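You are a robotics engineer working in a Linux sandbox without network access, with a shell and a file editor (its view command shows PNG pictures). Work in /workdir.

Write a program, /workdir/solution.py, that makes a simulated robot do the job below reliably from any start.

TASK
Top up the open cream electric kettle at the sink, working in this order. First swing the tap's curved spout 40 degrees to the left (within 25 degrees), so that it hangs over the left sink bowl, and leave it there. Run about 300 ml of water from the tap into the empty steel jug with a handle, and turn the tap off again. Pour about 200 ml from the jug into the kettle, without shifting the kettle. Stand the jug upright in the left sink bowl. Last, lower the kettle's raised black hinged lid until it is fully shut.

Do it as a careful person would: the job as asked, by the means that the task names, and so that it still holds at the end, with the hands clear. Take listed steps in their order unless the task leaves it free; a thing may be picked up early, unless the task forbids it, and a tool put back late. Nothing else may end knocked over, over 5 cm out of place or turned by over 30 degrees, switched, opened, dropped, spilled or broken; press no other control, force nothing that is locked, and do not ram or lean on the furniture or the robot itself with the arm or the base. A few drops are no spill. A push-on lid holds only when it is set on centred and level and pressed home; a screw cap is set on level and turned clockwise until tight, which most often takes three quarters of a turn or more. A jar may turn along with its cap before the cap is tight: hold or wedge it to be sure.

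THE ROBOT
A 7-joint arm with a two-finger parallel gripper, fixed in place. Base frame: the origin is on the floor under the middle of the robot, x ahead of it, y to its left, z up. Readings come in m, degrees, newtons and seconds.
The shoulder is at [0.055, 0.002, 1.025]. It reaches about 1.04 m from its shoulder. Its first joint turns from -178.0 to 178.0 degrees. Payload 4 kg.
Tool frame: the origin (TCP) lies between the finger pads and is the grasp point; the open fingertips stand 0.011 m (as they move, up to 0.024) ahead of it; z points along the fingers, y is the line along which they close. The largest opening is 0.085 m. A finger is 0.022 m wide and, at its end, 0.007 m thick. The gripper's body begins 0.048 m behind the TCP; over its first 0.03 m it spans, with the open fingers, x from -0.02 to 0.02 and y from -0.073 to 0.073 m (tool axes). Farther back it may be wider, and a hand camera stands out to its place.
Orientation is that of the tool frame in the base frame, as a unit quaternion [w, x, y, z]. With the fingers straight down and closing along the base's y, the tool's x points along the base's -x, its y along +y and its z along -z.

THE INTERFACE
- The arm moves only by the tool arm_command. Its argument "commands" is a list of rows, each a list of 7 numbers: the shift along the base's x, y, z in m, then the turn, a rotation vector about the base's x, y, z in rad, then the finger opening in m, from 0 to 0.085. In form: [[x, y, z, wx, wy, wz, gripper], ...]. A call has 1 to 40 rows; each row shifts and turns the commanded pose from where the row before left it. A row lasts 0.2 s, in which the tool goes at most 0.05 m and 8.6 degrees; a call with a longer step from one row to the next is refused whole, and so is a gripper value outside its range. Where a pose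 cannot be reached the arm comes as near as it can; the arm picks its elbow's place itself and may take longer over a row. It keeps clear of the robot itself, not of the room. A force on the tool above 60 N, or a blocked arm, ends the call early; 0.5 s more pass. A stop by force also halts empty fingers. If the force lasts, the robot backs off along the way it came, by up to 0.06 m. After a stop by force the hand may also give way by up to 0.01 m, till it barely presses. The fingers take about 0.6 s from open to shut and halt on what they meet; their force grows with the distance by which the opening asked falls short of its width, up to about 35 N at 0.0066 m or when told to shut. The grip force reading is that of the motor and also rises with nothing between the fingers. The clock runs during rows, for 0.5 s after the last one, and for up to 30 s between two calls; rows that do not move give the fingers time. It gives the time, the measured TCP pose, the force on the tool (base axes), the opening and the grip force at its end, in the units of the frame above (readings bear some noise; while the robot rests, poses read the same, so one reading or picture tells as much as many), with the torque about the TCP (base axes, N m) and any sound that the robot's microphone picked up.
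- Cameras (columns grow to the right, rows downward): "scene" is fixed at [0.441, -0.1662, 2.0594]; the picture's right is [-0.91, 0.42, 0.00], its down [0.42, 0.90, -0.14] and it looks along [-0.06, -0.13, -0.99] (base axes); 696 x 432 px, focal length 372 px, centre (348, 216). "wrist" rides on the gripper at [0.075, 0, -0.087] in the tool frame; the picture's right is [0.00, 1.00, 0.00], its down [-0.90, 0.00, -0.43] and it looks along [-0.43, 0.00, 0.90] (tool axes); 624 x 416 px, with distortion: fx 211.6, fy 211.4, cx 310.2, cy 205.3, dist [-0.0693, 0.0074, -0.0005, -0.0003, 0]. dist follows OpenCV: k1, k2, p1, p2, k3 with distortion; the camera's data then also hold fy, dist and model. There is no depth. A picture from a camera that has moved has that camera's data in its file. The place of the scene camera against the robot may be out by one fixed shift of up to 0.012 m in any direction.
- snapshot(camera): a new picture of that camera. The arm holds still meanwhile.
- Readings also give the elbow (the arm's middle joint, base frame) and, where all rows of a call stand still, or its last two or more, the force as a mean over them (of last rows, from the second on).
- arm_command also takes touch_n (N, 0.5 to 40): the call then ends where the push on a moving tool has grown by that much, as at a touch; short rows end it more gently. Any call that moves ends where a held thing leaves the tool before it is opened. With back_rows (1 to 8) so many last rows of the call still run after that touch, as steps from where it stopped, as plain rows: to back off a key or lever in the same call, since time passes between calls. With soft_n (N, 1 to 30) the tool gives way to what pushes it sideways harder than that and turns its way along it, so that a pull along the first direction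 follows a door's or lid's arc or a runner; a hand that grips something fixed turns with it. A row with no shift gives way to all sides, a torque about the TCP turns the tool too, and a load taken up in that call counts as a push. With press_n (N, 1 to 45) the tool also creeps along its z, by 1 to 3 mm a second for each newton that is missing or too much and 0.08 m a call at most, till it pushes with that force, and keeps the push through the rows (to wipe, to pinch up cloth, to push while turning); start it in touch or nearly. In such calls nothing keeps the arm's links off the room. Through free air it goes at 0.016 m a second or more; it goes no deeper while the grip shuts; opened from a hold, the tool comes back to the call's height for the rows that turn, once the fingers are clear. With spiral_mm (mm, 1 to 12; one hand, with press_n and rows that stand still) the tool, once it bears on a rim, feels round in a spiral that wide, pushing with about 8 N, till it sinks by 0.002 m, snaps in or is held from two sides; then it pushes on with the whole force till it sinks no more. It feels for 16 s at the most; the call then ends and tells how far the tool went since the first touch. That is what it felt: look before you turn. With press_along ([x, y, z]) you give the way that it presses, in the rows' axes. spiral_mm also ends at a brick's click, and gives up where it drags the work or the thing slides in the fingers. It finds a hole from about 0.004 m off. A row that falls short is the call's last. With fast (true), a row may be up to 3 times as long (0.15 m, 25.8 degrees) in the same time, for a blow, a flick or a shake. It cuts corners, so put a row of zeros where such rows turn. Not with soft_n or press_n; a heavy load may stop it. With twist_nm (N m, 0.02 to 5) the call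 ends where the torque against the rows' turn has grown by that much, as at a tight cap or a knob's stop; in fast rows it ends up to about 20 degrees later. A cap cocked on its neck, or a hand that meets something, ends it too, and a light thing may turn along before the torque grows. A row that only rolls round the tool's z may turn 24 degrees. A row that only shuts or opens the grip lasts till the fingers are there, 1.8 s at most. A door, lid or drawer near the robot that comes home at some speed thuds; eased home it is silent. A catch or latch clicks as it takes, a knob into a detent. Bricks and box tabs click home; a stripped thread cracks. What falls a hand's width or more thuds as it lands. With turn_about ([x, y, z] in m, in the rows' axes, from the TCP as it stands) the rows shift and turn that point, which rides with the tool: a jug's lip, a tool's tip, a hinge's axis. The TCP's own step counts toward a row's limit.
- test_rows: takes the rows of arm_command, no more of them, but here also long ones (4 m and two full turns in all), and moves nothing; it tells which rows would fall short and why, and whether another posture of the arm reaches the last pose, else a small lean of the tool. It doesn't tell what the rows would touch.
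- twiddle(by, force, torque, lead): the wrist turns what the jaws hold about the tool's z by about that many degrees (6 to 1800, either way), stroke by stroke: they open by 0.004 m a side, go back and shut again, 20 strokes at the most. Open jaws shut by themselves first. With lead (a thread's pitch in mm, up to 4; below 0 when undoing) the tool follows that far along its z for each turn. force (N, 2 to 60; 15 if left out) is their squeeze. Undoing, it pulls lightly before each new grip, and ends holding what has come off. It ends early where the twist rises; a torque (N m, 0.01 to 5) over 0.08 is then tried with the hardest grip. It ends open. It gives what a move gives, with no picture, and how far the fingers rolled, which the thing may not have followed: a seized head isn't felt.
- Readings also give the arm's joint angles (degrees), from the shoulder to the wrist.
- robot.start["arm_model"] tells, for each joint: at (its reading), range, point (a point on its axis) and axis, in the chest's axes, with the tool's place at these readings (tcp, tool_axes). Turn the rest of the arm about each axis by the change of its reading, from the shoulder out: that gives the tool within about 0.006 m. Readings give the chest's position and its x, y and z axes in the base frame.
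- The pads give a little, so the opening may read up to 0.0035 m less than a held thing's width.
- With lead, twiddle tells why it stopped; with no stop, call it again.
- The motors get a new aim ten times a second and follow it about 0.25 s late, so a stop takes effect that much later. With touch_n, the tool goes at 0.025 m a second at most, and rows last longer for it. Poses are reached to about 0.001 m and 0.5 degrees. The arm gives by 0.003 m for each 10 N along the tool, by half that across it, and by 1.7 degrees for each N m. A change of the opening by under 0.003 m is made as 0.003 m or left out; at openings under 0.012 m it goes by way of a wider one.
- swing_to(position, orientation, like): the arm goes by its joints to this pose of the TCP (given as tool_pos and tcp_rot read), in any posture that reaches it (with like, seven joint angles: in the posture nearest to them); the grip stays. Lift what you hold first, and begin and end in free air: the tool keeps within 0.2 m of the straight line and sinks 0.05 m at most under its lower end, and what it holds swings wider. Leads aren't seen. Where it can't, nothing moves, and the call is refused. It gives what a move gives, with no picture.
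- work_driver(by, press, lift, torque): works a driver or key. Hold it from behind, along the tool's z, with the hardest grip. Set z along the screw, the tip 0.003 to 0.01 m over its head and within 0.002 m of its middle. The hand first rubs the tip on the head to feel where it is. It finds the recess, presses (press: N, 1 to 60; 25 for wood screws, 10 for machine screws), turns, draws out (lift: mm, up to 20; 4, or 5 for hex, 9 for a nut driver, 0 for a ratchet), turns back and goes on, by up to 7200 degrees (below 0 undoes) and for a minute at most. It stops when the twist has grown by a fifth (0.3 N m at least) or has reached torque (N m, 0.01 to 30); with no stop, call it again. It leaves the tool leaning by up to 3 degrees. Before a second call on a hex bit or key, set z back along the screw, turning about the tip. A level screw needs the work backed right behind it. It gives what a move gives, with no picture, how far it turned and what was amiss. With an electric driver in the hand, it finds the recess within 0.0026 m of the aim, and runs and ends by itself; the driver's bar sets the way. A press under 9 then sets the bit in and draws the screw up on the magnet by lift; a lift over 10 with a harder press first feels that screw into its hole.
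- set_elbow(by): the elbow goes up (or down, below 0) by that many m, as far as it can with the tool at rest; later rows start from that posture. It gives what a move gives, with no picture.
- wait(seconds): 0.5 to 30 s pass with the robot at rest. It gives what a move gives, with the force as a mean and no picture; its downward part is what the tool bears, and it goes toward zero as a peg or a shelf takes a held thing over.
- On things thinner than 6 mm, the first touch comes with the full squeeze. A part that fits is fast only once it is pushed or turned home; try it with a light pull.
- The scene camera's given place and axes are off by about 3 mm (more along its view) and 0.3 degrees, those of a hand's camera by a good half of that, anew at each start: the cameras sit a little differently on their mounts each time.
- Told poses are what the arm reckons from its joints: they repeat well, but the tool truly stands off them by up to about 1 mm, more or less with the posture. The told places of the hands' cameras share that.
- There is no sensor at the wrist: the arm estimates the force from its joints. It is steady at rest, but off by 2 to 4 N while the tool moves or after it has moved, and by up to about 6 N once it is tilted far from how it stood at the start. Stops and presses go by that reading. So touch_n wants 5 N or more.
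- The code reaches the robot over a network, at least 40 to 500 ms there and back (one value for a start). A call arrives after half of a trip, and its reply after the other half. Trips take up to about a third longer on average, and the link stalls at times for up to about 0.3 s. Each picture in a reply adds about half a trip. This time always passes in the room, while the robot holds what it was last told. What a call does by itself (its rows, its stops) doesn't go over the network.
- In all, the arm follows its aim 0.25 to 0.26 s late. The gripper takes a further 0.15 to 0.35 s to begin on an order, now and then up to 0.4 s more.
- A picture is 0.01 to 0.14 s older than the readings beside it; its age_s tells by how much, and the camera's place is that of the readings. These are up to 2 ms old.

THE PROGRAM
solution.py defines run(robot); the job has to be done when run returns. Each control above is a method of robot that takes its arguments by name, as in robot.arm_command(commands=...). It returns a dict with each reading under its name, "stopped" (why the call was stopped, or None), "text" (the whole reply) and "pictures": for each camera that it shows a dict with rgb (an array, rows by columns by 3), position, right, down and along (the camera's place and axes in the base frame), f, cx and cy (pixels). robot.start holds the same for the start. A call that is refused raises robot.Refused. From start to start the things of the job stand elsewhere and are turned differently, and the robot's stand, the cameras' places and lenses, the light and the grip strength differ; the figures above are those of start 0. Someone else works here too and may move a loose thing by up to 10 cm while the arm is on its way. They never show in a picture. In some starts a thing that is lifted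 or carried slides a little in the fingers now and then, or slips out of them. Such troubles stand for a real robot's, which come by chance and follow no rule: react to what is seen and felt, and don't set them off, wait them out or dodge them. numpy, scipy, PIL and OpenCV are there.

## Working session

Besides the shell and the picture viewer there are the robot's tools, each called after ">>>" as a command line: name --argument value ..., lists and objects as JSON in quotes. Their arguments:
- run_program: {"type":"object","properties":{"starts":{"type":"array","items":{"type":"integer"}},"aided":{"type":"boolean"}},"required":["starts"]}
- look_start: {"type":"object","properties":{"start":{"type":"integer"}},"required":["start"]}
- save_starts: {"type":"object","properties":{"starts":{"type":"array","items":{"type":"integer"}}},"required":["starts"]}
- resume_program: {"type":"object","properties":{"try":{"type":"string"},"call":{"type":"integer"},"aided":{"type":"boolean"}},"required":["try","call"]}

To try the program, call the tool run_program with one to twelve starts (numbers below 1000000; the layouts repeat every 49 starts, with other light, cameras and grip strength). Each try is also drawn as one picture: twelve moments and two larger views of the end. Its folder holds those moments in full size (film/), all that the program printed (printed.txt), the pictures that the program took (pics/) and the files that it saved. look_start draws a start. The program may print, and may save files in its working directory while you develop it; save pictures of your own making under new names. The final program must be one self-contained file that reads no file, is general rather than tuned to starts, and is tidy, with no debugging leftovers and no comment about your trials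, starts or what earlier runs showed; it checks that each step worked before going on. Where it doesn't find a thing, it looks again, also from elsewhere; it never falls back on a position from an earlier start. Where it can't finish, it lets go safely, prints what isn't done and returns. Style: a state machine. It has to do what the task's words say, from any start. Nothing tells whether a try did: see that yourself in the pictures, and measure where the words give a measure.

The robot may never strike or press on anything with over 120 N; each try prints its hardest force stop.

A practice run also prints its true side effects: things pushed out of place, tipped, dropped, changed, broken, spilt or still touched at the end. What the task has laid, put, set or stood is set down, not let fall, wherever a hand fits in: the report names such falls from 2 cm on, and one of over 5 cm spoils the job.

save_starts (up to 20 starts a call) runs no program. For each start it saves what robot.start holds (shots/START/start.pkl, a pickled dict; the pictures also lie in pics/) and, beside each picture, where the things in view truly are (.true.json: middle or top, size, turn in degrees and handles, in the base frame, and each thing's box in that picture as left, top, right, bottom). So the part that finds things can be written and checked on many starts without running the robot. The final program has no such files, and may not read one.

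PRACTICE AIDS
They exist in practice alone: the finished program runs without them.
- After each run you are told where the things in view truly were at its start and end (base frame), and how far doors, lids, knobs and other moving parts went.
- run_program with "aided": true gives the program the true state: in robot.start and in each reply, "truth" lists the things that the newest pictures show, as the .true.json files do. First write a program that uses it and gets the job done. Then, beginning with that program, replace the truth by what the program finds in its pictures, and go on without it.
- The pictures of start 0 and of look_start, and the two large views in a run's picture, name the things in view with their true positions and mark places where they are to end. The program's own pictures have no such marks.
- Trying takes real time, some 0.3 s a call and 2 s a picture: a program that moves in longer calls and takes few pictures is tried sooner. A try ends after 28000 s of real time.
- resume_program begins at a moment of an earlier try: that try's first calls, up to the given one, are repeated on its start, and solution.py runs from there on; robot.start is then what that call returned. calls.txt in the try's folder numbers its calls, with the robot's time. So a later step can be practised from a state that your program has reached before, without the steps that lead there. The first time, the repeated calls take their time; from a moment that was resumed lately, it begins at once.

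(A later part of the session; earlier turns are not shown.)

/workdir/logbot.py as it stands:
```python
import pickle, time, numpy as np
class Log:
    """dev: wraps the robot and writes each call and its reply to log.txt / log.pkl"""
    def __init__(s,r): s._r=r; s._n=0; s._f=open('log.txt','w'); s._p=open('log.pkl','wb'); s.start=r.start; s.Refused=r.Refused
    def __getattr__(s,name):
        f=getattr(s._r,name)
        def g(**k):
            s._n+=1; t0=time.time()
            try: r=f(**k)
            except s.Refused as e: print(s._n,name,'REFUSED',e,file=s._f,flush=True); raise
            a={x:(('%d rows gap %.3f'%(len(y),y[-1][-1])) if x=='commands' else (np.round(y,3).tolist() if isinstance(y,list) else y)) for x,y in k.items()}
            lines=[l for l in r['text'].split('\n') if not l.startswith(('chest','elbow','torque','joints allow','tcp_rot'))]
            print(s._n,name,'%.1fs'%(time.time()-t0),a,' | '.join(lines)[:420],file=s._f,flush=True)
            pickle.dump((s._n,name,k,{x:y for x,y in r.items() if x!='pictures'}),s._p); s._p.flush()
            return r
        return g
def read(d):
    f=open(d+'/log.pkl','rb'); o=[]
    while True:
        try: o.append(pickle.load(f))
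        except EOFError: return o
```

```bash
cd /workdir && ls && cat solution.py && cat devrun.py && wc -l src/*.py && cat src/a_head.py
```

```text
__pycache__
aided.py
build.sh
cam.py
dev.py
devrun.py
ds.py
exp_pour.py
exp_slide.py
kin.py
logbot.py
mock.py
mont.py
pics
runs
shots
sol.py
sol_run.py
solution.py
src
src_old
start0
t1.py
t10.py
t11.py
t2.py
t3.py
t4.py
t5.py
t6.py
t7.py
t8.py
t9.py
tab.py
v
import sys; sys.path.insert(0,'/workdir')
from devrun import run
import sys; sys.path.insert(0,'/workdir')
import pickle, numpy as np, importlib.util, shutil, time
shutil.copy('/workdir/sol_run.py','sol_used.py')
spec=importlib.util.spec_from_file_location('sol','/workdir/sol_run.py'); sol=importlib.util.module_from_spec(spec); sys.modules['sol']=sol; spec.loader.exec_module(sol)
from sol import *
from logbot import Log
from mock import T
np.set_printoptions(precision=3,suppress=True,linewidth=200)
F=open('dbg.txt','w')
def debug(*a): print('   ',*[x if isinstance(x,str) else np.round(x,3) for x in a],file=F,flush=True)
sol.debug=debug
class Dev(sol.Job):
    n=0
    def __init__(s,robot):
        super().__init__(robot); s.known={t['name']:t for t in robot.start.get('truth',[])}
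    def view(s,camera='wrist'):
        r=s.robot.snapshot(camera=camera); pic=r['pictures'][camera]; s.known.update({t['name']:t for t in r.get('truth',[])})
        f=sys._getframe(1); names=[]
        while f and f.f_code.co_name!='run': names.append(f.f_code.co_name); f=f.f_back
        tag='.'.join(n for n in names[::-1] if n!='g'); s.n+=1
        mis=s.misfit if camera=='wrist' and s.misfit is not None else np.zeros(3)
        pickle.dump(dict(pic=dict(pic),balls=s.arm.balls(),tool=s.arm.tool,grip=s.arm.grip,truth=r.get('truth'),known=dict(s.known),tag=tag,cam=camera,sink=s.room.sink,jug=s.room.jug,kettle=s.room.kettle,time=s.arm.reading['time'],misfit=mis,in_jug=s.in_jug),open('view_%02d.pkl'%s.n,'wb'))
        t=T(list(s.known.values())); o=''
        for k,x in (('sink',s.room.sink),('jug',s.room.jug if s.arm.grip is None else s.arm.tool@s.arm.grip),('kettle',s.room.kettle)):
            if x is not None and k in t: e=inverse(t[k])@x; o+=' %s %s'%(k,np.append(place(e)*1e3,yaw_of(e)/DEG).round(0))
        print('view',s.n,'call',s.robot._n,'t=%.0f'%s.arm.reading['time'],'w=%.4f'%s.arm.width,tag,camera,o,file=F,flush=True)
        return View(pic,mis).blank_out(s.arm.balls())
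for st in State:
    if st is not State.DONE:
        def mk(name):
            def g(s):
                print('==',name,'call',s.robot._n,'t=%.0f'%s.arm.reading['time'],'in_jug %.0f poured %.0f flow %.1f swing %.1f'%(s.in_jug,s.poured,s.flow,s.room.swing/DEG),file=F,flush=True)
                try: return getattr(sol.Job,name)(s)
                except Exception as e: print('!!',repr(e),file=F,flush=True); raise
            return g
        setattr(Dev,st.name.lower(),mk(st.name.lower()))
def run(robot): Dev(Log(robot)).run()
  217 src/a_head.py
  327 src/b_see.py
  468 src/c_plan.py
  300 src/d_ways.py
  498 src/e_job.py
 1810 total
"""Top up the kettle at the sink.

A state machine swings the spout over the left bowl, stands the jug under it, runs the
water in doses that are checked by the level in the jug, pours into the kettle, stands
the jug in the left bowl and shuts the lid. Things are found by fitting their outlines
to the pictures, and every move is rehearsed on a model of the arm and the sink.

Units are m, rad, N, s and ml. The sink's frame has its origin on the floor under the
spout's pivot, x toward the wall and y to the left. Poses are 4 x 4 matrices.
"""
import collections
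import contextlib
import enum
import itertools

import cv2
import numpy as np
from scipy import ndimage, optimize
from scipy.spatial.transform import Rotation

DEG = np.pi / 180
X, Y, Z = np.eye(3)

# The job.
SPOUT_SWING = 40 * DEG
FILL_ML = 300.0
POUR_ML = 200.0

# The sink and the tap, in the sink's frame.
DECK_Z, BOWL_Z, RACK_Z = 0.893, 0.645, 0.910
LEFT_BOWL, RIGHT_BOWL = np.array([-0.227, 0.2123]), np.array([-0.232, -0.2253])  # middles
BOWL_HALF, BOWL_CORNER, BOWL_EDGE_Z = np.array([0.2548, 0.1974]), 0.088, 0.889
SPOUT_AT_REST = 174.3 * DEG
ARCH_R, ARCH_Z = 0.111, 1.159
STREAM_SLANT = 0.02  # the spray head throws the water this far to the spout's left
LEVER_PIVOT = np.array([-0.033, -0.010, 0.959])
LEVER_AXIS = np.array([0.9435, 0.3313, 0.0])
LEVER_SHUT = 40 * DEG  # from the vertical
LEVER_SLACK = 2 * DEG  # no water comes up to this opening
LEVER_OPEN = 16 * DEG
TAP_FLOW = 38.0  # a first guess for that opening, in ml a second

# The jug's frame: origin in the middle of its rim, x toward its handle.
JUG_R, JUG_HEIGHT = 0.0572, 0.100
JUG_DEPTH, JUG_FLOOR_R, JUG_FLARE = 0.0955, 0.0525, 0.022  # its inside widens upward

# The kettle's frame: origin in the middle of its rim, x toward its hinge.
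KETTLE_Z, KETTLE_R = 0.841, 0.057
HINGE = np.array([0.062, 0.0, 0.003])
LID_OPEN = 82 * DEG
LID_MIDDLE, LID_LENGTH = 0.055, 0.100

# The hand.
WIDE, ASTRIDE, SHUT = 0.085, 0.04, 0.0
CAMERA_PLACE = np.array([0.075, 0.0, -0.087])
CAMERA_PITCH = 25.5 * DEG


class Setback(Exception):
    """A step did not work out."""


# ---------------------------------------------------------------- geometry

def vec(x, y, z):
    return np.stack(np.broadcast_arrays(x, y, z), -1).astype(float)


def heading(angle):
    return vec(np.cos(angle), np.sin(angle), 0.0)


def bearing(v):
    return np.arctan2(v[..., 1], v[..., 0])


def wrap(angle):
    return (angle + np.pi) % (2 * np.pi) - np.pi


def norm(v):
    return np.linalg.norm(v, axis=-1)


def shift(p):
    p = np.asarray(p, float)
    pose = np.zeros(p.shape[:-1] + (4, 4)) + np.eye(4)
    pose[..., :3, 3] = p
    return pose


def spin(rotvec):
    rotvec = np.array(rotvec, float)
    pose = shift(np.zeros_like(rotvec))
    matrices = Rotation.from_rotvec(rotvec.reshape(-1, 3)).as_matrix()
    pose[..., :3, :3] = matrices.reshape(rotvec.shape + (3,))
    return pose


def turn(axis, angle):
    return spin(np.asarray(angle)[..., None] * axis)


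def planar(x, y, z, yaw):
    return shift(vec(x, y, z)) @ turn(Z, yaw)


def place(pose):
    return pose[..., :3, 3]


def yaw_of(pose):
    return bearing(pose[..., :3, 0])


def tilt_of(pose):
    return np.arccos(np.clip(pose[..., 2, 2], -1, 1))


def inverse(pose):
    return np.linalg.inv(pose)


def carry(pose, points):
    """Points (m, 3) of a frame, seen from outside of it: (..., m, 3)."""
    return points @ np.swapaxes(pose[..., :3, :3], -1, -2) + pose[..., None, :3, 3]


def difference(a, b):
    """The shift and the rotation vector that take pose a to pose b."""
    rotation = b[..., :3, :3] @ np.swapaxes(a[..., :3, :3], -1, -2)
    rotvec = Rotation.from_matrix(rotation.reshape(-1, 3, 3)).as_rotvec()
    return place(b) - place(a), rotvec.reshape(rotation.shape[:-1])


def blend(a, b, shares):
    """Poses on the way from a to b: (len(shares), ..., 4, 4)."""
    step, rotvec = difference(a, b)
    shares = np.reshape(shares, (-1,) + (1,) * step.ndim)
    poses = spin(shares * rotvec) @ a
    poses[..., :3, 3] = place(a) + shares * step
    return poses


def raised(pose, height):
    return shift(vec(0.0, 0.0, height)) @ pose


def backed(pose, distance):
    return pose @ shift(vec(0.0, 0.0, -distance))


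def leaning(point, azimuth, lean):
    """The hand over a point, its fingers swung up by lean toward the azimuth."""
    return shift(point) @ turn(Z, azimuth) @ turn(Y, -lean) @ turn(X, np.pi)


def combinations(*choices):
    return np.array(list(itertools.product(*choices)), float).T


def ring(radius, z=0.0, count=48):
    return radius * heading(np.arange(count) * 2 * np.pi / count) + z * Z


# ---------------------------------------------------------------- the things' shapes

def spout_frame(swing, arc):
    """A frame in the spout's tube: x along it toward the tap, z toward the arch's middle."""
    middle = turn(Z, SPOUT_AT_REST - swing) @ shift([ARCH_R, 0.0, ARCH_Z])
    return middle @ turn(Y, -np.pi / 2 - arc) @ shift(-ARCH_R * Z)


def stream_foot(swing):
    azimuth = SPOUT_AT_REST - swing
    return 2 * ARCH_R * heading(azimuth) + STREAM_SLANT * heading(azimuth - np.pi / 2)


def lever_frame(opening):
    """A frame at the lever's pivot: x along its rod, z along its axis."""
    upright = shift(LEVER_PIVOT)
    upright[:3, :3] = np.transpose([Z, np.cross(LEVER_AXIS, Z), LEVER_AXIS])
    return upright @ turn(Z, LEVER_SHUT + opening)


def lid_frame(opening):
    """A frame at the kettle's hinge: x along the lid, z out of its top."""
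    return shift(HINGE) @ turn(Z, np.pi) @ turn(Y, -opening)


def bowl_depth(points, bowl):
    """How far points lie inside a bowl's outline."""
    beyond = np.abs(points[..., :2] - bowl) - BOWL_HALF + BOWL_CORNER
    return BOWL_CORNER - norm(np.maximum(beyond, 0)) - np.minimum(beyond.max(-1), 0)


def jug_volume(tilt, level):
    """The ml in the jug; the level is the water's height over its floor, along its axis."""
    heights = (np.arange(400) + 0.5) / 400 * JUG_DEPTH
    radii = JUG_FLOOR_R + JUG_FLARE * heights
    shore = np.clip((level - heights) / np.tan(tilt + 1e-6) / radii, -1, 1)
    return 1e6 * JUG_DEPTH * np.mean(radii ** 2 * (np.arccos(-shore) + shore * np.sqrt(1 - shore ** 2)))


def jug_level(tilt, volume):
    return optimize.brentq(lambda level: jug_volume(tilt, level) - max(volume, 0.1), -1, 1)


def brim_volume(tilt):
    """The most that the jug holds at a tilt."""
    return jug_volume(tilt, JUG_DEPTH - (JUG_FLOOR_R + JUG_FLARE * JUG_DEPTH) * np.tan(tilt))


def brim_tilt(volume):
    return optimize.brentq(lambda tilt: brim_volume(tilt) - np.clip(volume, 1, 800), 0.0, 90 * DEG - 1e-4)
```

```bash
cd /workdir && cat src/e_job.py
```

```text
# ---------------------------------------------------------------- the job

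JUG_HAUNTS = np.array([[-0.25, 0.58, RACK_Z], [-0.25, 0.2, BOWL_Z], [-0.3, 0.76, RACK_Z],
                       [-0.32, 0.42, RACK_Z], [-0.33, 0.28, BOWL_Z], [-0.2, 0.12, BOWL_Z]])


class State(enum.Enum):
    SURVEY = "find the sink"
    SWING_SPOUT = "swing the spout"
    FIND_JUG = "find the jug"
    FETCH_JUG = "pick up the jug"
    PLACE_JUG = "stand the jug in the left bowl"
    RUN_WATER = "run the water"
    SHUT_TAP = "turn the tap off"
    GAUGE_JUG = "gauge the water in the jug"
    TAKE_JUG = "take the full jug"
    CARRY_JUG = "carry the jug to the kettle"
    POUR = "pour into the kettle"
    SHUT_LID = "shut the lid"
    RECOVER = "get clear"
    DONE = "end"


class Job:
    """Each state is a method that does its step, checks it and returns the next state.

    A step that fails raises a Setback. The job then gets the hand clear, looks afresh and
    goes on from what is still to be done.
    """

    SETBACKS_PER_STATE = 6

    def __init__(self, robot):
        self.robot = robot
        self.troubles = (Setback, robot.Refused)
        self.setbacks = collections.Counter()
        self.room = Room()
        self.arm = Arm(robot, self.room)
        self.misfit = None  # of the hand's camera
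        self.way_back, self.free_gap = [], WIDE  # how the hand gets out of where it works
        self.lever_pitch = None  # while the fingers are on the lever
        self.pinched = None  # the grip on the jug as it was taken
        self.loose_pinches = 0
        self.pour_numbers, self.way = None, None
        self.flow, self.tap_seconds = TAP_FLOW, 0.0
        self.in_jug, self.poured = 0.0, 0.0
        self.gauged, self.pouring = True, False  # whether these are seen, or reckoned for a pour
        self.overtilt = 3.6 * DEG  # a brisk pour ends before all that could run out has done so

    def run(self):
        state = State.SURVEY
        while state is not State.DONE:
            try:
                state = getattr(self, state.name.lower())()
            except self.troubles as trouble:
                print(f"Trying to {state.value}: {trouble}.")
                self.setbacks[state] += 1
                state = State.RECOVER if self.setbacks[state] <= self.SETBACKS_PER_STATE else State.DONE
        self.withdraw()
        self.report()

    # What is done so far.

    @property
    def swung(self):
        return abs(self.room.swing - SPOUT_SWING) < 8 * DEG

    @property
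    def filled(self):
        return self.in_jug + self.poured > FILL_ML - 25

    @property
    def poured_enough(self):
        return self.poured > POUR_ML - 20

    @property
    def jug_spot(self):
        return place(inverse(self.room.sink) @ self.room.jug)

    @property
    def jug_in_bowl(self):
        return (self.room.jug is not None and self.jug_spot[2] < DECK_Z
                and bowl_depth(self.jug_spot, LEFT_BOWL) > JUG_R)

    @property
    def jug_under_tap(self):
        return self.jug_in_bowl and norm((self.jug_spot - stream_foot(self.room.swing))[:2]) < 0.02

    def book(self, volume):
        """Note the ml seen in the jug. What is missing after a pour is in the kettle."""
        if self.pouring:
            self.poured += self.in_jug - volume
        self.in_jug, self.tap_seconds, self.gauged, self.pouring = volume, 0.0, True, False

    def next_step(self):
        """What comes next, with the hand empty and the jug seen standing."""
        if not self.jug_in_bowl:
            return State.FETCH_JUG
        if not self.gauged:
            return State.GAUGE_JUG
        if self.poured_enough:
            return State.SHUT_LID
        if self.filled:
            return State.TAKE_JUG
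        return State.RUN_WATER if self.jug_under_tap else State.FETCH_JUG

    # Looking.

    def view(self, camera="wrist"):
        picture = self.robot.snapshot(camera=camera)["pictures"][camera]
        known = camera == "wrist" and self.misfit is not None
        return View(picture, self.misfit if known else np.zeros(3)).blank_out(self.arm.balls())

    def look_at(self, target, distance, slant=0.0, high=8 * DEG, aside=0.0):
        arm = self.arm
        arm.set_gap(WIDE)
        arm.transfer(*plan_view(arm, target, outward(arm, target) + aside, distance, slant, high))
        return self.view()

    def jug_shift(self, view, limit=0.012):
        """How far off its known place the jug stands, which may be a little."""
        room = self.room
        rim = jug_rim(view, room.sink, place(room.jug))
        if rim is None:
            raise Setback("the jug is not where it was")
        step = rim - place(room.jug)
        room.jug = shift(step) @ room.jug
        if norm(step) > limit:
            raise Setback("the jug has moved")
        return step

    def find_kettle(self):
        room = self.room
        middle = place(room.sink @ shift([*RIGHT_BOWL, KETTLE_Z]))
        last = middle if room.kettle is None else place(room.kettle)
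        for spot, aside in ((last, 0.0), (middle, 35 * DEG), (last, -35 * DEG)):
            kettle = open_kettle(self.look_at(spot, 0.3, 5 * DEG, aside=aside), room.sink)
            if kettle is not None and norm(place(kettle) - spot) > 0.06:
                room.kettle = kettle
                kettle = open_kettle(self.look_at(place(kettle), 0.3, 5 * DEG), room.sink)
            if kettle is not None:
                room.kettle = kettle
                return
        raise Setback("the open kettle is not to be seen")

    def check_kettle(self, view):
        """Object if the kettle shows clearly, but not where it was."""
        if self.arm.grip is not None:
            view.blank_out(jug_balls(self.arm.tool @ self.arm.grip))
        kettle = open_kettle(view, self.room.sink)
        if kettle is not None and norm(place(kettle) - place(self.room.kettle)) > 0.015:
            self.room.kettle = shift(place(kettle) - place(self.room.kettle)) @ self.room.kettle
            raise Setback("the kettle has moved")

    def check_grip(self):
        """Follow the jug if it has slid in the fingers. Gives the view, and the jug's pose in it."""
        arm = self.arm
        if not arm.pinching:
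            raise Setback("the jug has left the fingers")
        view = self.view()
        grip = held_jug(view, arm.tool, arm.grip, self.in_jug)
        if grip is None:
            raise Setback("the jug does not show in the fingers")
        step, rotvec = difference(arm.grip, grip)
        if norm(step) > 0.008 or norm(rotvec) > 5 * DEG:
            arm.grip = grip
        return view, arm.tool @ grip

    def slid(self, distance, angle):
        """Has the jug's wall slid or turned by more than this since it was pinched?"""
        step, rotvec = difference(inverse(self.pinched), inverse(self.arm.grip))
        return step[2] > distance or norm(rotvec) > angle

    def check_firm_grip(self):
        view, _ = self.check_grip()
        if self.slid(PINCH_DEPTH, 15 * DEG):
            raise Setback("the jug has slid too far in the fingers")
        return view

    # Parts of steps.

    def back_out(self):
        route, self.way_back = self.way_back, []
        self.arm.move(*route, speed=0.1, spin_rate=20 * DEG)

    def reach_in(self, posture, entry, gap):
        self.arm.set_gap(gap)
        self.arm.transfer(posture, entry)
        self.way_back, self.free_gap = [entry], gap

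    def release(self):
        """Leave as the hand came in."""
        self.lever_pitch = None
        if self.way_back:
            self.arm.set_gap(self.free_gap)
            self.back_out()

    def pick_up(self, posture, hand):
        arm, room = self.arm, self.room
        self.reach_in(posture, raised(hand, OVER_RIM), ASTRIDE)
        hand = shift(self.jug_shift(self.view())) @ hand
        if arm.feel(raised(hand, OVER_RIM - 0.015), hand, force=8):
            raise Setback("the fingers met something on the way down")
        arm.set_gap(SHUT)
        if not arm.pinching:
            raise Setback("the jug's wall is not between the fingers")
        self.pinched = arm.grip = inverse(hand) @ room.jug
        self.way_back = []
        arm.move(raised(hand, TRIAL_LIFT), speed=0.05)
        self.check_grip()
        leeway = 1 + self.loose_pinches / 2
        if self.slid(0.008 * leeway, 7 * DEG * leeway):
            self.loose_pinches += 1
            self.lower_jug(0.07)
            self.let_go()
            raise Setback("the jug gives way in the fingers")

    def lower_jug(self, depth):
        """Lower the jug until it stands, by so much at most."""
        if not self.arm.feel(raised(self.arm.aim, -depth), force=6, speed=0.015 + depth / 40):
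            raise Setback("the jug met nothing to stand on")

    def let_go(self):
        """Open the fingers, and raise them off the jug as far as there is room."""
        arm = self.arm
        self.room.jug, arm.grip = None, None
        arm.set_gap(ASTRIDE)
        heights = OVER_RIM * np.array([1.0, 0.7, 0.4, 0.0])
        trial = Rehearsal(arm, -100 * heights).follow([raised(arm.aim, heights)], ASTRIDE, margin=0.0)
        self.way_back = [raised(arm.aim, heights[trial.best("over the jug")[0]])]
        self.back_out()

    def lever_at(self, opening):
        return lever_grip(self.room, self.lever_pitch, opening)

    def lever_opening(self):
        """The lever's opening, going by the fingers that hold it."""
        return bearing(place(inverse(self.room.sink @ lever_frame(0.0)) @ self.arm.tool))

    def grasp_lever(self):
        arm, room = self.arm, self.room
        posture, self.lever_pitch = plan_lever(arm)
        self.reach_in(posture, backed(self.lever_at(room.lever), 0.09), 0.03)
        if arm.feel(self.lever_at(room.lever - 2 * DEG), force=10):
            raise Setback("the fingers met something beside the lever")
        arm.set_gap(SHUT)
        if not arm.pinching:
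            raise Setback("the lever is not between the fingers")

    def tilt_jug(self, tilt):
        arm = self.arm
        tilts = np.linspace(tilt_of(arm.jug), tilt, 5)[1:]
        self.way.grip = arm.grip
        arm.move(*map(self.way.hand, tilts), speed=0.06, spin_rate=10 * DEG)

    def held_readings(self):
        """The ml in the held jug, read at one tilt after another."""
        for tilt in Pours.FIRST_TILT - np.array([0, 5, 9]) * DEG:
            self.tilt_jug(tilt)
            self.arm.pause(2.0)
            yield water_in(*self.check_grip())

    def standing_readings(self):
        """The ml in the standing jug, read from one side after another."""
        for aside in np.array([0, 35, -35]) * DEG:
            view = self.look_at(place(self.room.jug), 0.14, 38 * DEG, 28 * DEG, aside)
            self.jug_shift(view)
            yield water_in(view, self.room.jug)

    # The states.

    def survey(self):
        arm, room = self.arm, self.room
        scene = self.view("scene")
        views = [scene, self.view()] if self.setbacks else [scene]
        sink = sink_from_afar(views, arm.kinematics.shoulder)
        if sink is None:
            arm.move(raised(arm.aim, 0.05) @ turn(Z, 30 * DEG))
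            raise Setback("the sink's bowls are not to be seen")
        room.sink, rim = sink, jug_rim(scene, sink)
        room.jug = None if rim is None else shift(rim)
        views = []
        for y, azimuth in ((0.17, -40 * DEG), (-0.19, 50 * DEG)):
            target = place(sink @ shift([-0.24, y, 0.86]))
            aside = wrap(yaw_of(sink) + azimuth - outward(arm, target))
            views.append(self.look_at(target, 0.36, 5 * DEG, 0.0, aside))
        room.sink, self.misfit = sink_from_near(views, sink)
        room.kettle = open_kettle(views[-1], room.sink)
        if room.kettle is None:
            self.find_kettle()
        return State.SWING_SPOUT

    def swing_spout(self):
        arm, room = self.arm, self.room
        posture, grips = plan_swing(arm)
        self.reach_in(posture, backed(grips[0], 0.08), 0.06)
        if arm.feel(grips[0], force=10):
            raise Setback("the fingers met something beside the spout")
        arm.set_gap(0.015)
        if not 0.019 < arm.width < 0.028:
            raise Setback("the spout is not between the fingers")
        arm.run_rows(arm.rows_through(grips[1:], 0.06, 35 * DEG))
        self.way_back = [backed(arm.aim, 0.08)]
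        if 0.019 < arm.width < 0.028:
            room.swing = wrap(SPOUT_AT_REST - bearing(place(inverse(room.sink) @ arm.tool)))
        if not self.swung:
            raise Setback("the spout did not follow")
        self.release()
        return State.FIND_JUG

    def find_jug(self):
        """Look down on where the jug was last, and else on wherever it may stand."""
        room = self.room
        spots = carry(room.sink, JUG_HAUNTS + JUG_HEIGHT * Z)
        spots = list(spots[np.argsort(norm((spots - place(self.arm.tool))[:, :2]))])
        aside = [0.0, 35 * DEG, -35 * DEG][self.setbacks[State.FIND_JUG] % 3]
        for spot in ([] if room.jug is None else [place(room.jug)]) + spots:
            view = self.look_at(spot, 0.22, aside=aside)
            rim = jug_rim(view, room.sink)
            if rim is not None and norm(rim - spot) > 0.03:
                room.jug = shift(rim)
                view = self.look_at(rim, 0.22, aside=aside)
                rim = jug_rim(view, room.sink, rim)
            if rim is not None:
                room.jug = shift(rim) @ turn(Z, handle_yaw(view, rim))
                return self.next_step()
        room.jug = None
        raise Setback("the jug is not to be seen standing")

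    def jug_spots(self):
        return JUG_SPOTS if self.poured_enough else [stream_foot(self.room.swing)[:2]]

    def fetch_jug(self):
        self.pick_up(*plan_fetch(self.arm, self.jug_spots()[0]))
        return State.PLACE_JUG

    def place_jug(self):
        arm, room = self.arm, self.room
        self.back_out()
        if DECK_Z < place(arm.jug)[2] < CARRY_Z - 0.005:
            arm.move(lifted(arm.jug) @ inverse(arm.grip), speed=0.08)
        if place(arm.jug)[2] > STANDING_Z + 0.012:
            arm.move(*plan_set_down(arm, self.jug_spots())[:-1], speed=0.12, spin_rate=25 * DEG)
            self.check_grip()
        if place(arm.jug)[2] > STANDING_Z + 0.012:
            arm.move(plan_set_down(arm, self.jug_spots())[-1], speed=0.06)
        for _ in range(3):
            self.lower_jug(0.07)
            if place(arm.jug)[2] < STANDING_Z + 0.008:
                break
        jug = arm.jug
        self.let_go()
        room.jug = planar(*place(jug)[:2], STANDING_Z, yaw_of(jug))
        self.jug_shift(self.view(), 0.02)
        return self.next_step()

    def run_water(self):
        """Open the lever, hold it and bring it back, all in one call, so that the time is exact."""
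        arm, room = self.arm, self.room
        self.grasp_lever()
        rim = jug_rim(self.view("scene"), room.sink, place(room.jug))
        if rim is not None and norm((rim - place(room.jug))[:2]) > 0.035:
            raise Setback("the jug is no longer under the spout")
        openings, self.tap_seconds = lever_stroke(min(FILL_ML - self.poured - self.in_jug, 200) / self.flow)
        room.lever, self.gauged = LEVER_OPEN, False
        arm.run_rows([self.lever_at(opening) for opening in openings])
        return State.SHUT_TAP

    def shut_tap(self):
        """Press the lever against its stop."""
        arm, room = self.arm, self.room
        if self.lever_pitch is None:
            self.grasp_lever()
        room.lever = float(np.clip(self.lever_opening(), DEG, LEVER_OPEN))
        if arm.pinching and room.lever > 3 * DEG:
            arm.move(self.lever_at(0.0), speed=0.05)
        at_stop = arm.pinching and arm.feel(self.lever_at(-10 * DEG), force=6, speed=0.01)
        self.way_back = [backed(arm.aim, 0.09)]
        if not (at_stop and arm.pinching and self.lever_opening() < 1.5 * DEG):
            raise Setback("the lever is not at its stop")
        room.lever = 0.0
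        self.release()
        return State.GAUGE_JUG

    def gauge_jug(self):
        volume = agreed(self.standing_readings(), self.in_jug + self.flow * self.tap_seconds)
        if self.tap_seconds > 2 and self.jug_under_tap:
            self.flow = np.clip((volume - self.in_jug) / self.tap_seconds, TAP_FLOW / 2, TAP_FLOW * 2)
        self.book(volume)
        return self.next_step()

    def take_jug(self):
        if self.setbacks[State.TAKE_JUG] > 1 and not self.jug_under_tap:
            return State.FETCH_JUG
        self.find_kettle()
        posture, hand, self.pour_numbers = plan_take(self.arm)
        self.pick_up(posture, hand)
        return State.CARRY_JUG

    def carry_jug(self):
        arm = self.arm
        jugs = way_up(self.room, yaw_of(arm.jug))
        arm.move(*(jug @ inverse(arm.grip) for jug in jugs), speed=0.1, spin_rate=20 * DEG)
        self.check_firm_grip()
        self.way = plan_pour(arm, self.pour_numbers)
        halfway, hover = self.way.way_there(arm.jug)
        for route in ([plan_lookout(arm, self.way)], [halfway, hover]):
            self.way_back = [halfway]
            arm.move(*route, speed=0.1, spin_rate=20 * DEG)
            self.check_kettle(self.check_firm_grip())
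        self.way_back = [hover, halfway]
        return State.POUR

    def pour(self):
        """Tip the jug and bring it back in one brisk call, so that nothing creeps down its wall."""
        arm = self.arm
        self.tilt_jug(Pours.FIRST_TILT)
        self.way_back = [arm.aim] + self.way_back[-2:]
        self.check_firm_grip()
        self.way.grip = arm.grip
        rest = self.in_jug + self.poured - POUR_ML
        last = min(brim_tilt(rest) + self.overtilt, Pours.LAST_TILT)
        self.in_jug, self.poured, self.gauged, self.pouring = rest, POUR_ML, False, True
        arm.run_rows([self.way.hand(tilt) for tilt in pour_stroke(last)])
        self.book(agreed(self.held_readings(), rest))
        self.overtilt = last - brim_tilt(self.in_jug)
        if self.poured_enough:
            return State.PLACE_JUG
        self.setbacks[State.POUR] += 1
        return State.POUR if self.setbacks[State.POUR] <= self.SETBACKS_PER_STATE else State.DONE

    def shut_lid(self):
        """Stroke the lid down with the fingertips, press it home and look."""
        arm, room = self.arm, self.room
        self.find_kettle()
        posture, route = plan_lid(arm)
        self.reach_in(posture, route[0], SHUT)
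        self.check_kettle(self.view())
        arm.sounds = ""
        touched = (arm.feel(*route[1:], force=12)
                   or arm.feel(raised(arm.aim, -0.035), force=7, speed=0.012))
        pressed_home = touched and 0.02 < place(arm.tool)[2] - KETTLE_Z < 0.042
        self.way_back = [raised(arm.aim, 0.1)]
        self.back_out()
        if open_kettle(self.look_at(place(room.kettle), 0.3, 5 * DEG), room.sink) is not None:
            raise Setback("the lid is still up")
        if not (pressed_home or "click" in arm.sounds):
            raise Setback("the lid was neither felt nor heard to shut")
        room.lid = 0.0
        return State.DONE

    def recover(self):
        arm, room = self.arm, self.room
        if arm.holding_jug:
            return State.PLACE_JUG
        if arm.grip is not None:
            self.gauged = self.gauged and (self.in_jug == 0 or self.poured_enough)
            self.let_go()
        self.release()
        if room.lever > 0:
            return State.SHUT_TAP
        if self.misfit is None:
            return State.SURVEY
        return State.FIND_JUG if self.swung else State.SWING_SPOUT

    # The end.

    def attempt(self, step, *arguments):
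        with contextlib.suppress(*self.troubles):
            step(*arguments)

    def withdraw(self):
        """Leave the jug standing, the tap off and the hand clear, as far as that can be done."""
        if self.arm.holding_jug:
            self.attempt(self.place_jug)
        if self.arm.holding_jug:
            self.attempt(self.lower_jug, 0.4)
        if self.arm.grip is not None:
            self.attempt(self.let_go)
        self.attempt(self.release)
        if self.room.lever > 0:
            self.attempt(self.shut_tap)
            self.attempt(self.release)

    def report(self):
        steps = {"swing the spout over the left bowl": self.swung,
                 "run the water into the jug": self.filled,
                 "turn the tap off": self.room.lever == 0,
                 "pour into the kettle": self.poured_enough,
                 "stand the jug in the left bowl": self.poured_enough and self.jug_in_bowl,
                 "shut the lid": self.room.lid == 0}
        left = [step for step, done in steps.items() if not done]
        print(f"Ran about {self.in_jug + self.poured:.0f} ml and poured about {self.poured:.0f} ml.")
        print("Not done: " + "; ".join(left) + "." if left else "The job is done.")


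def run(robot):
    Job(robot).run()
```

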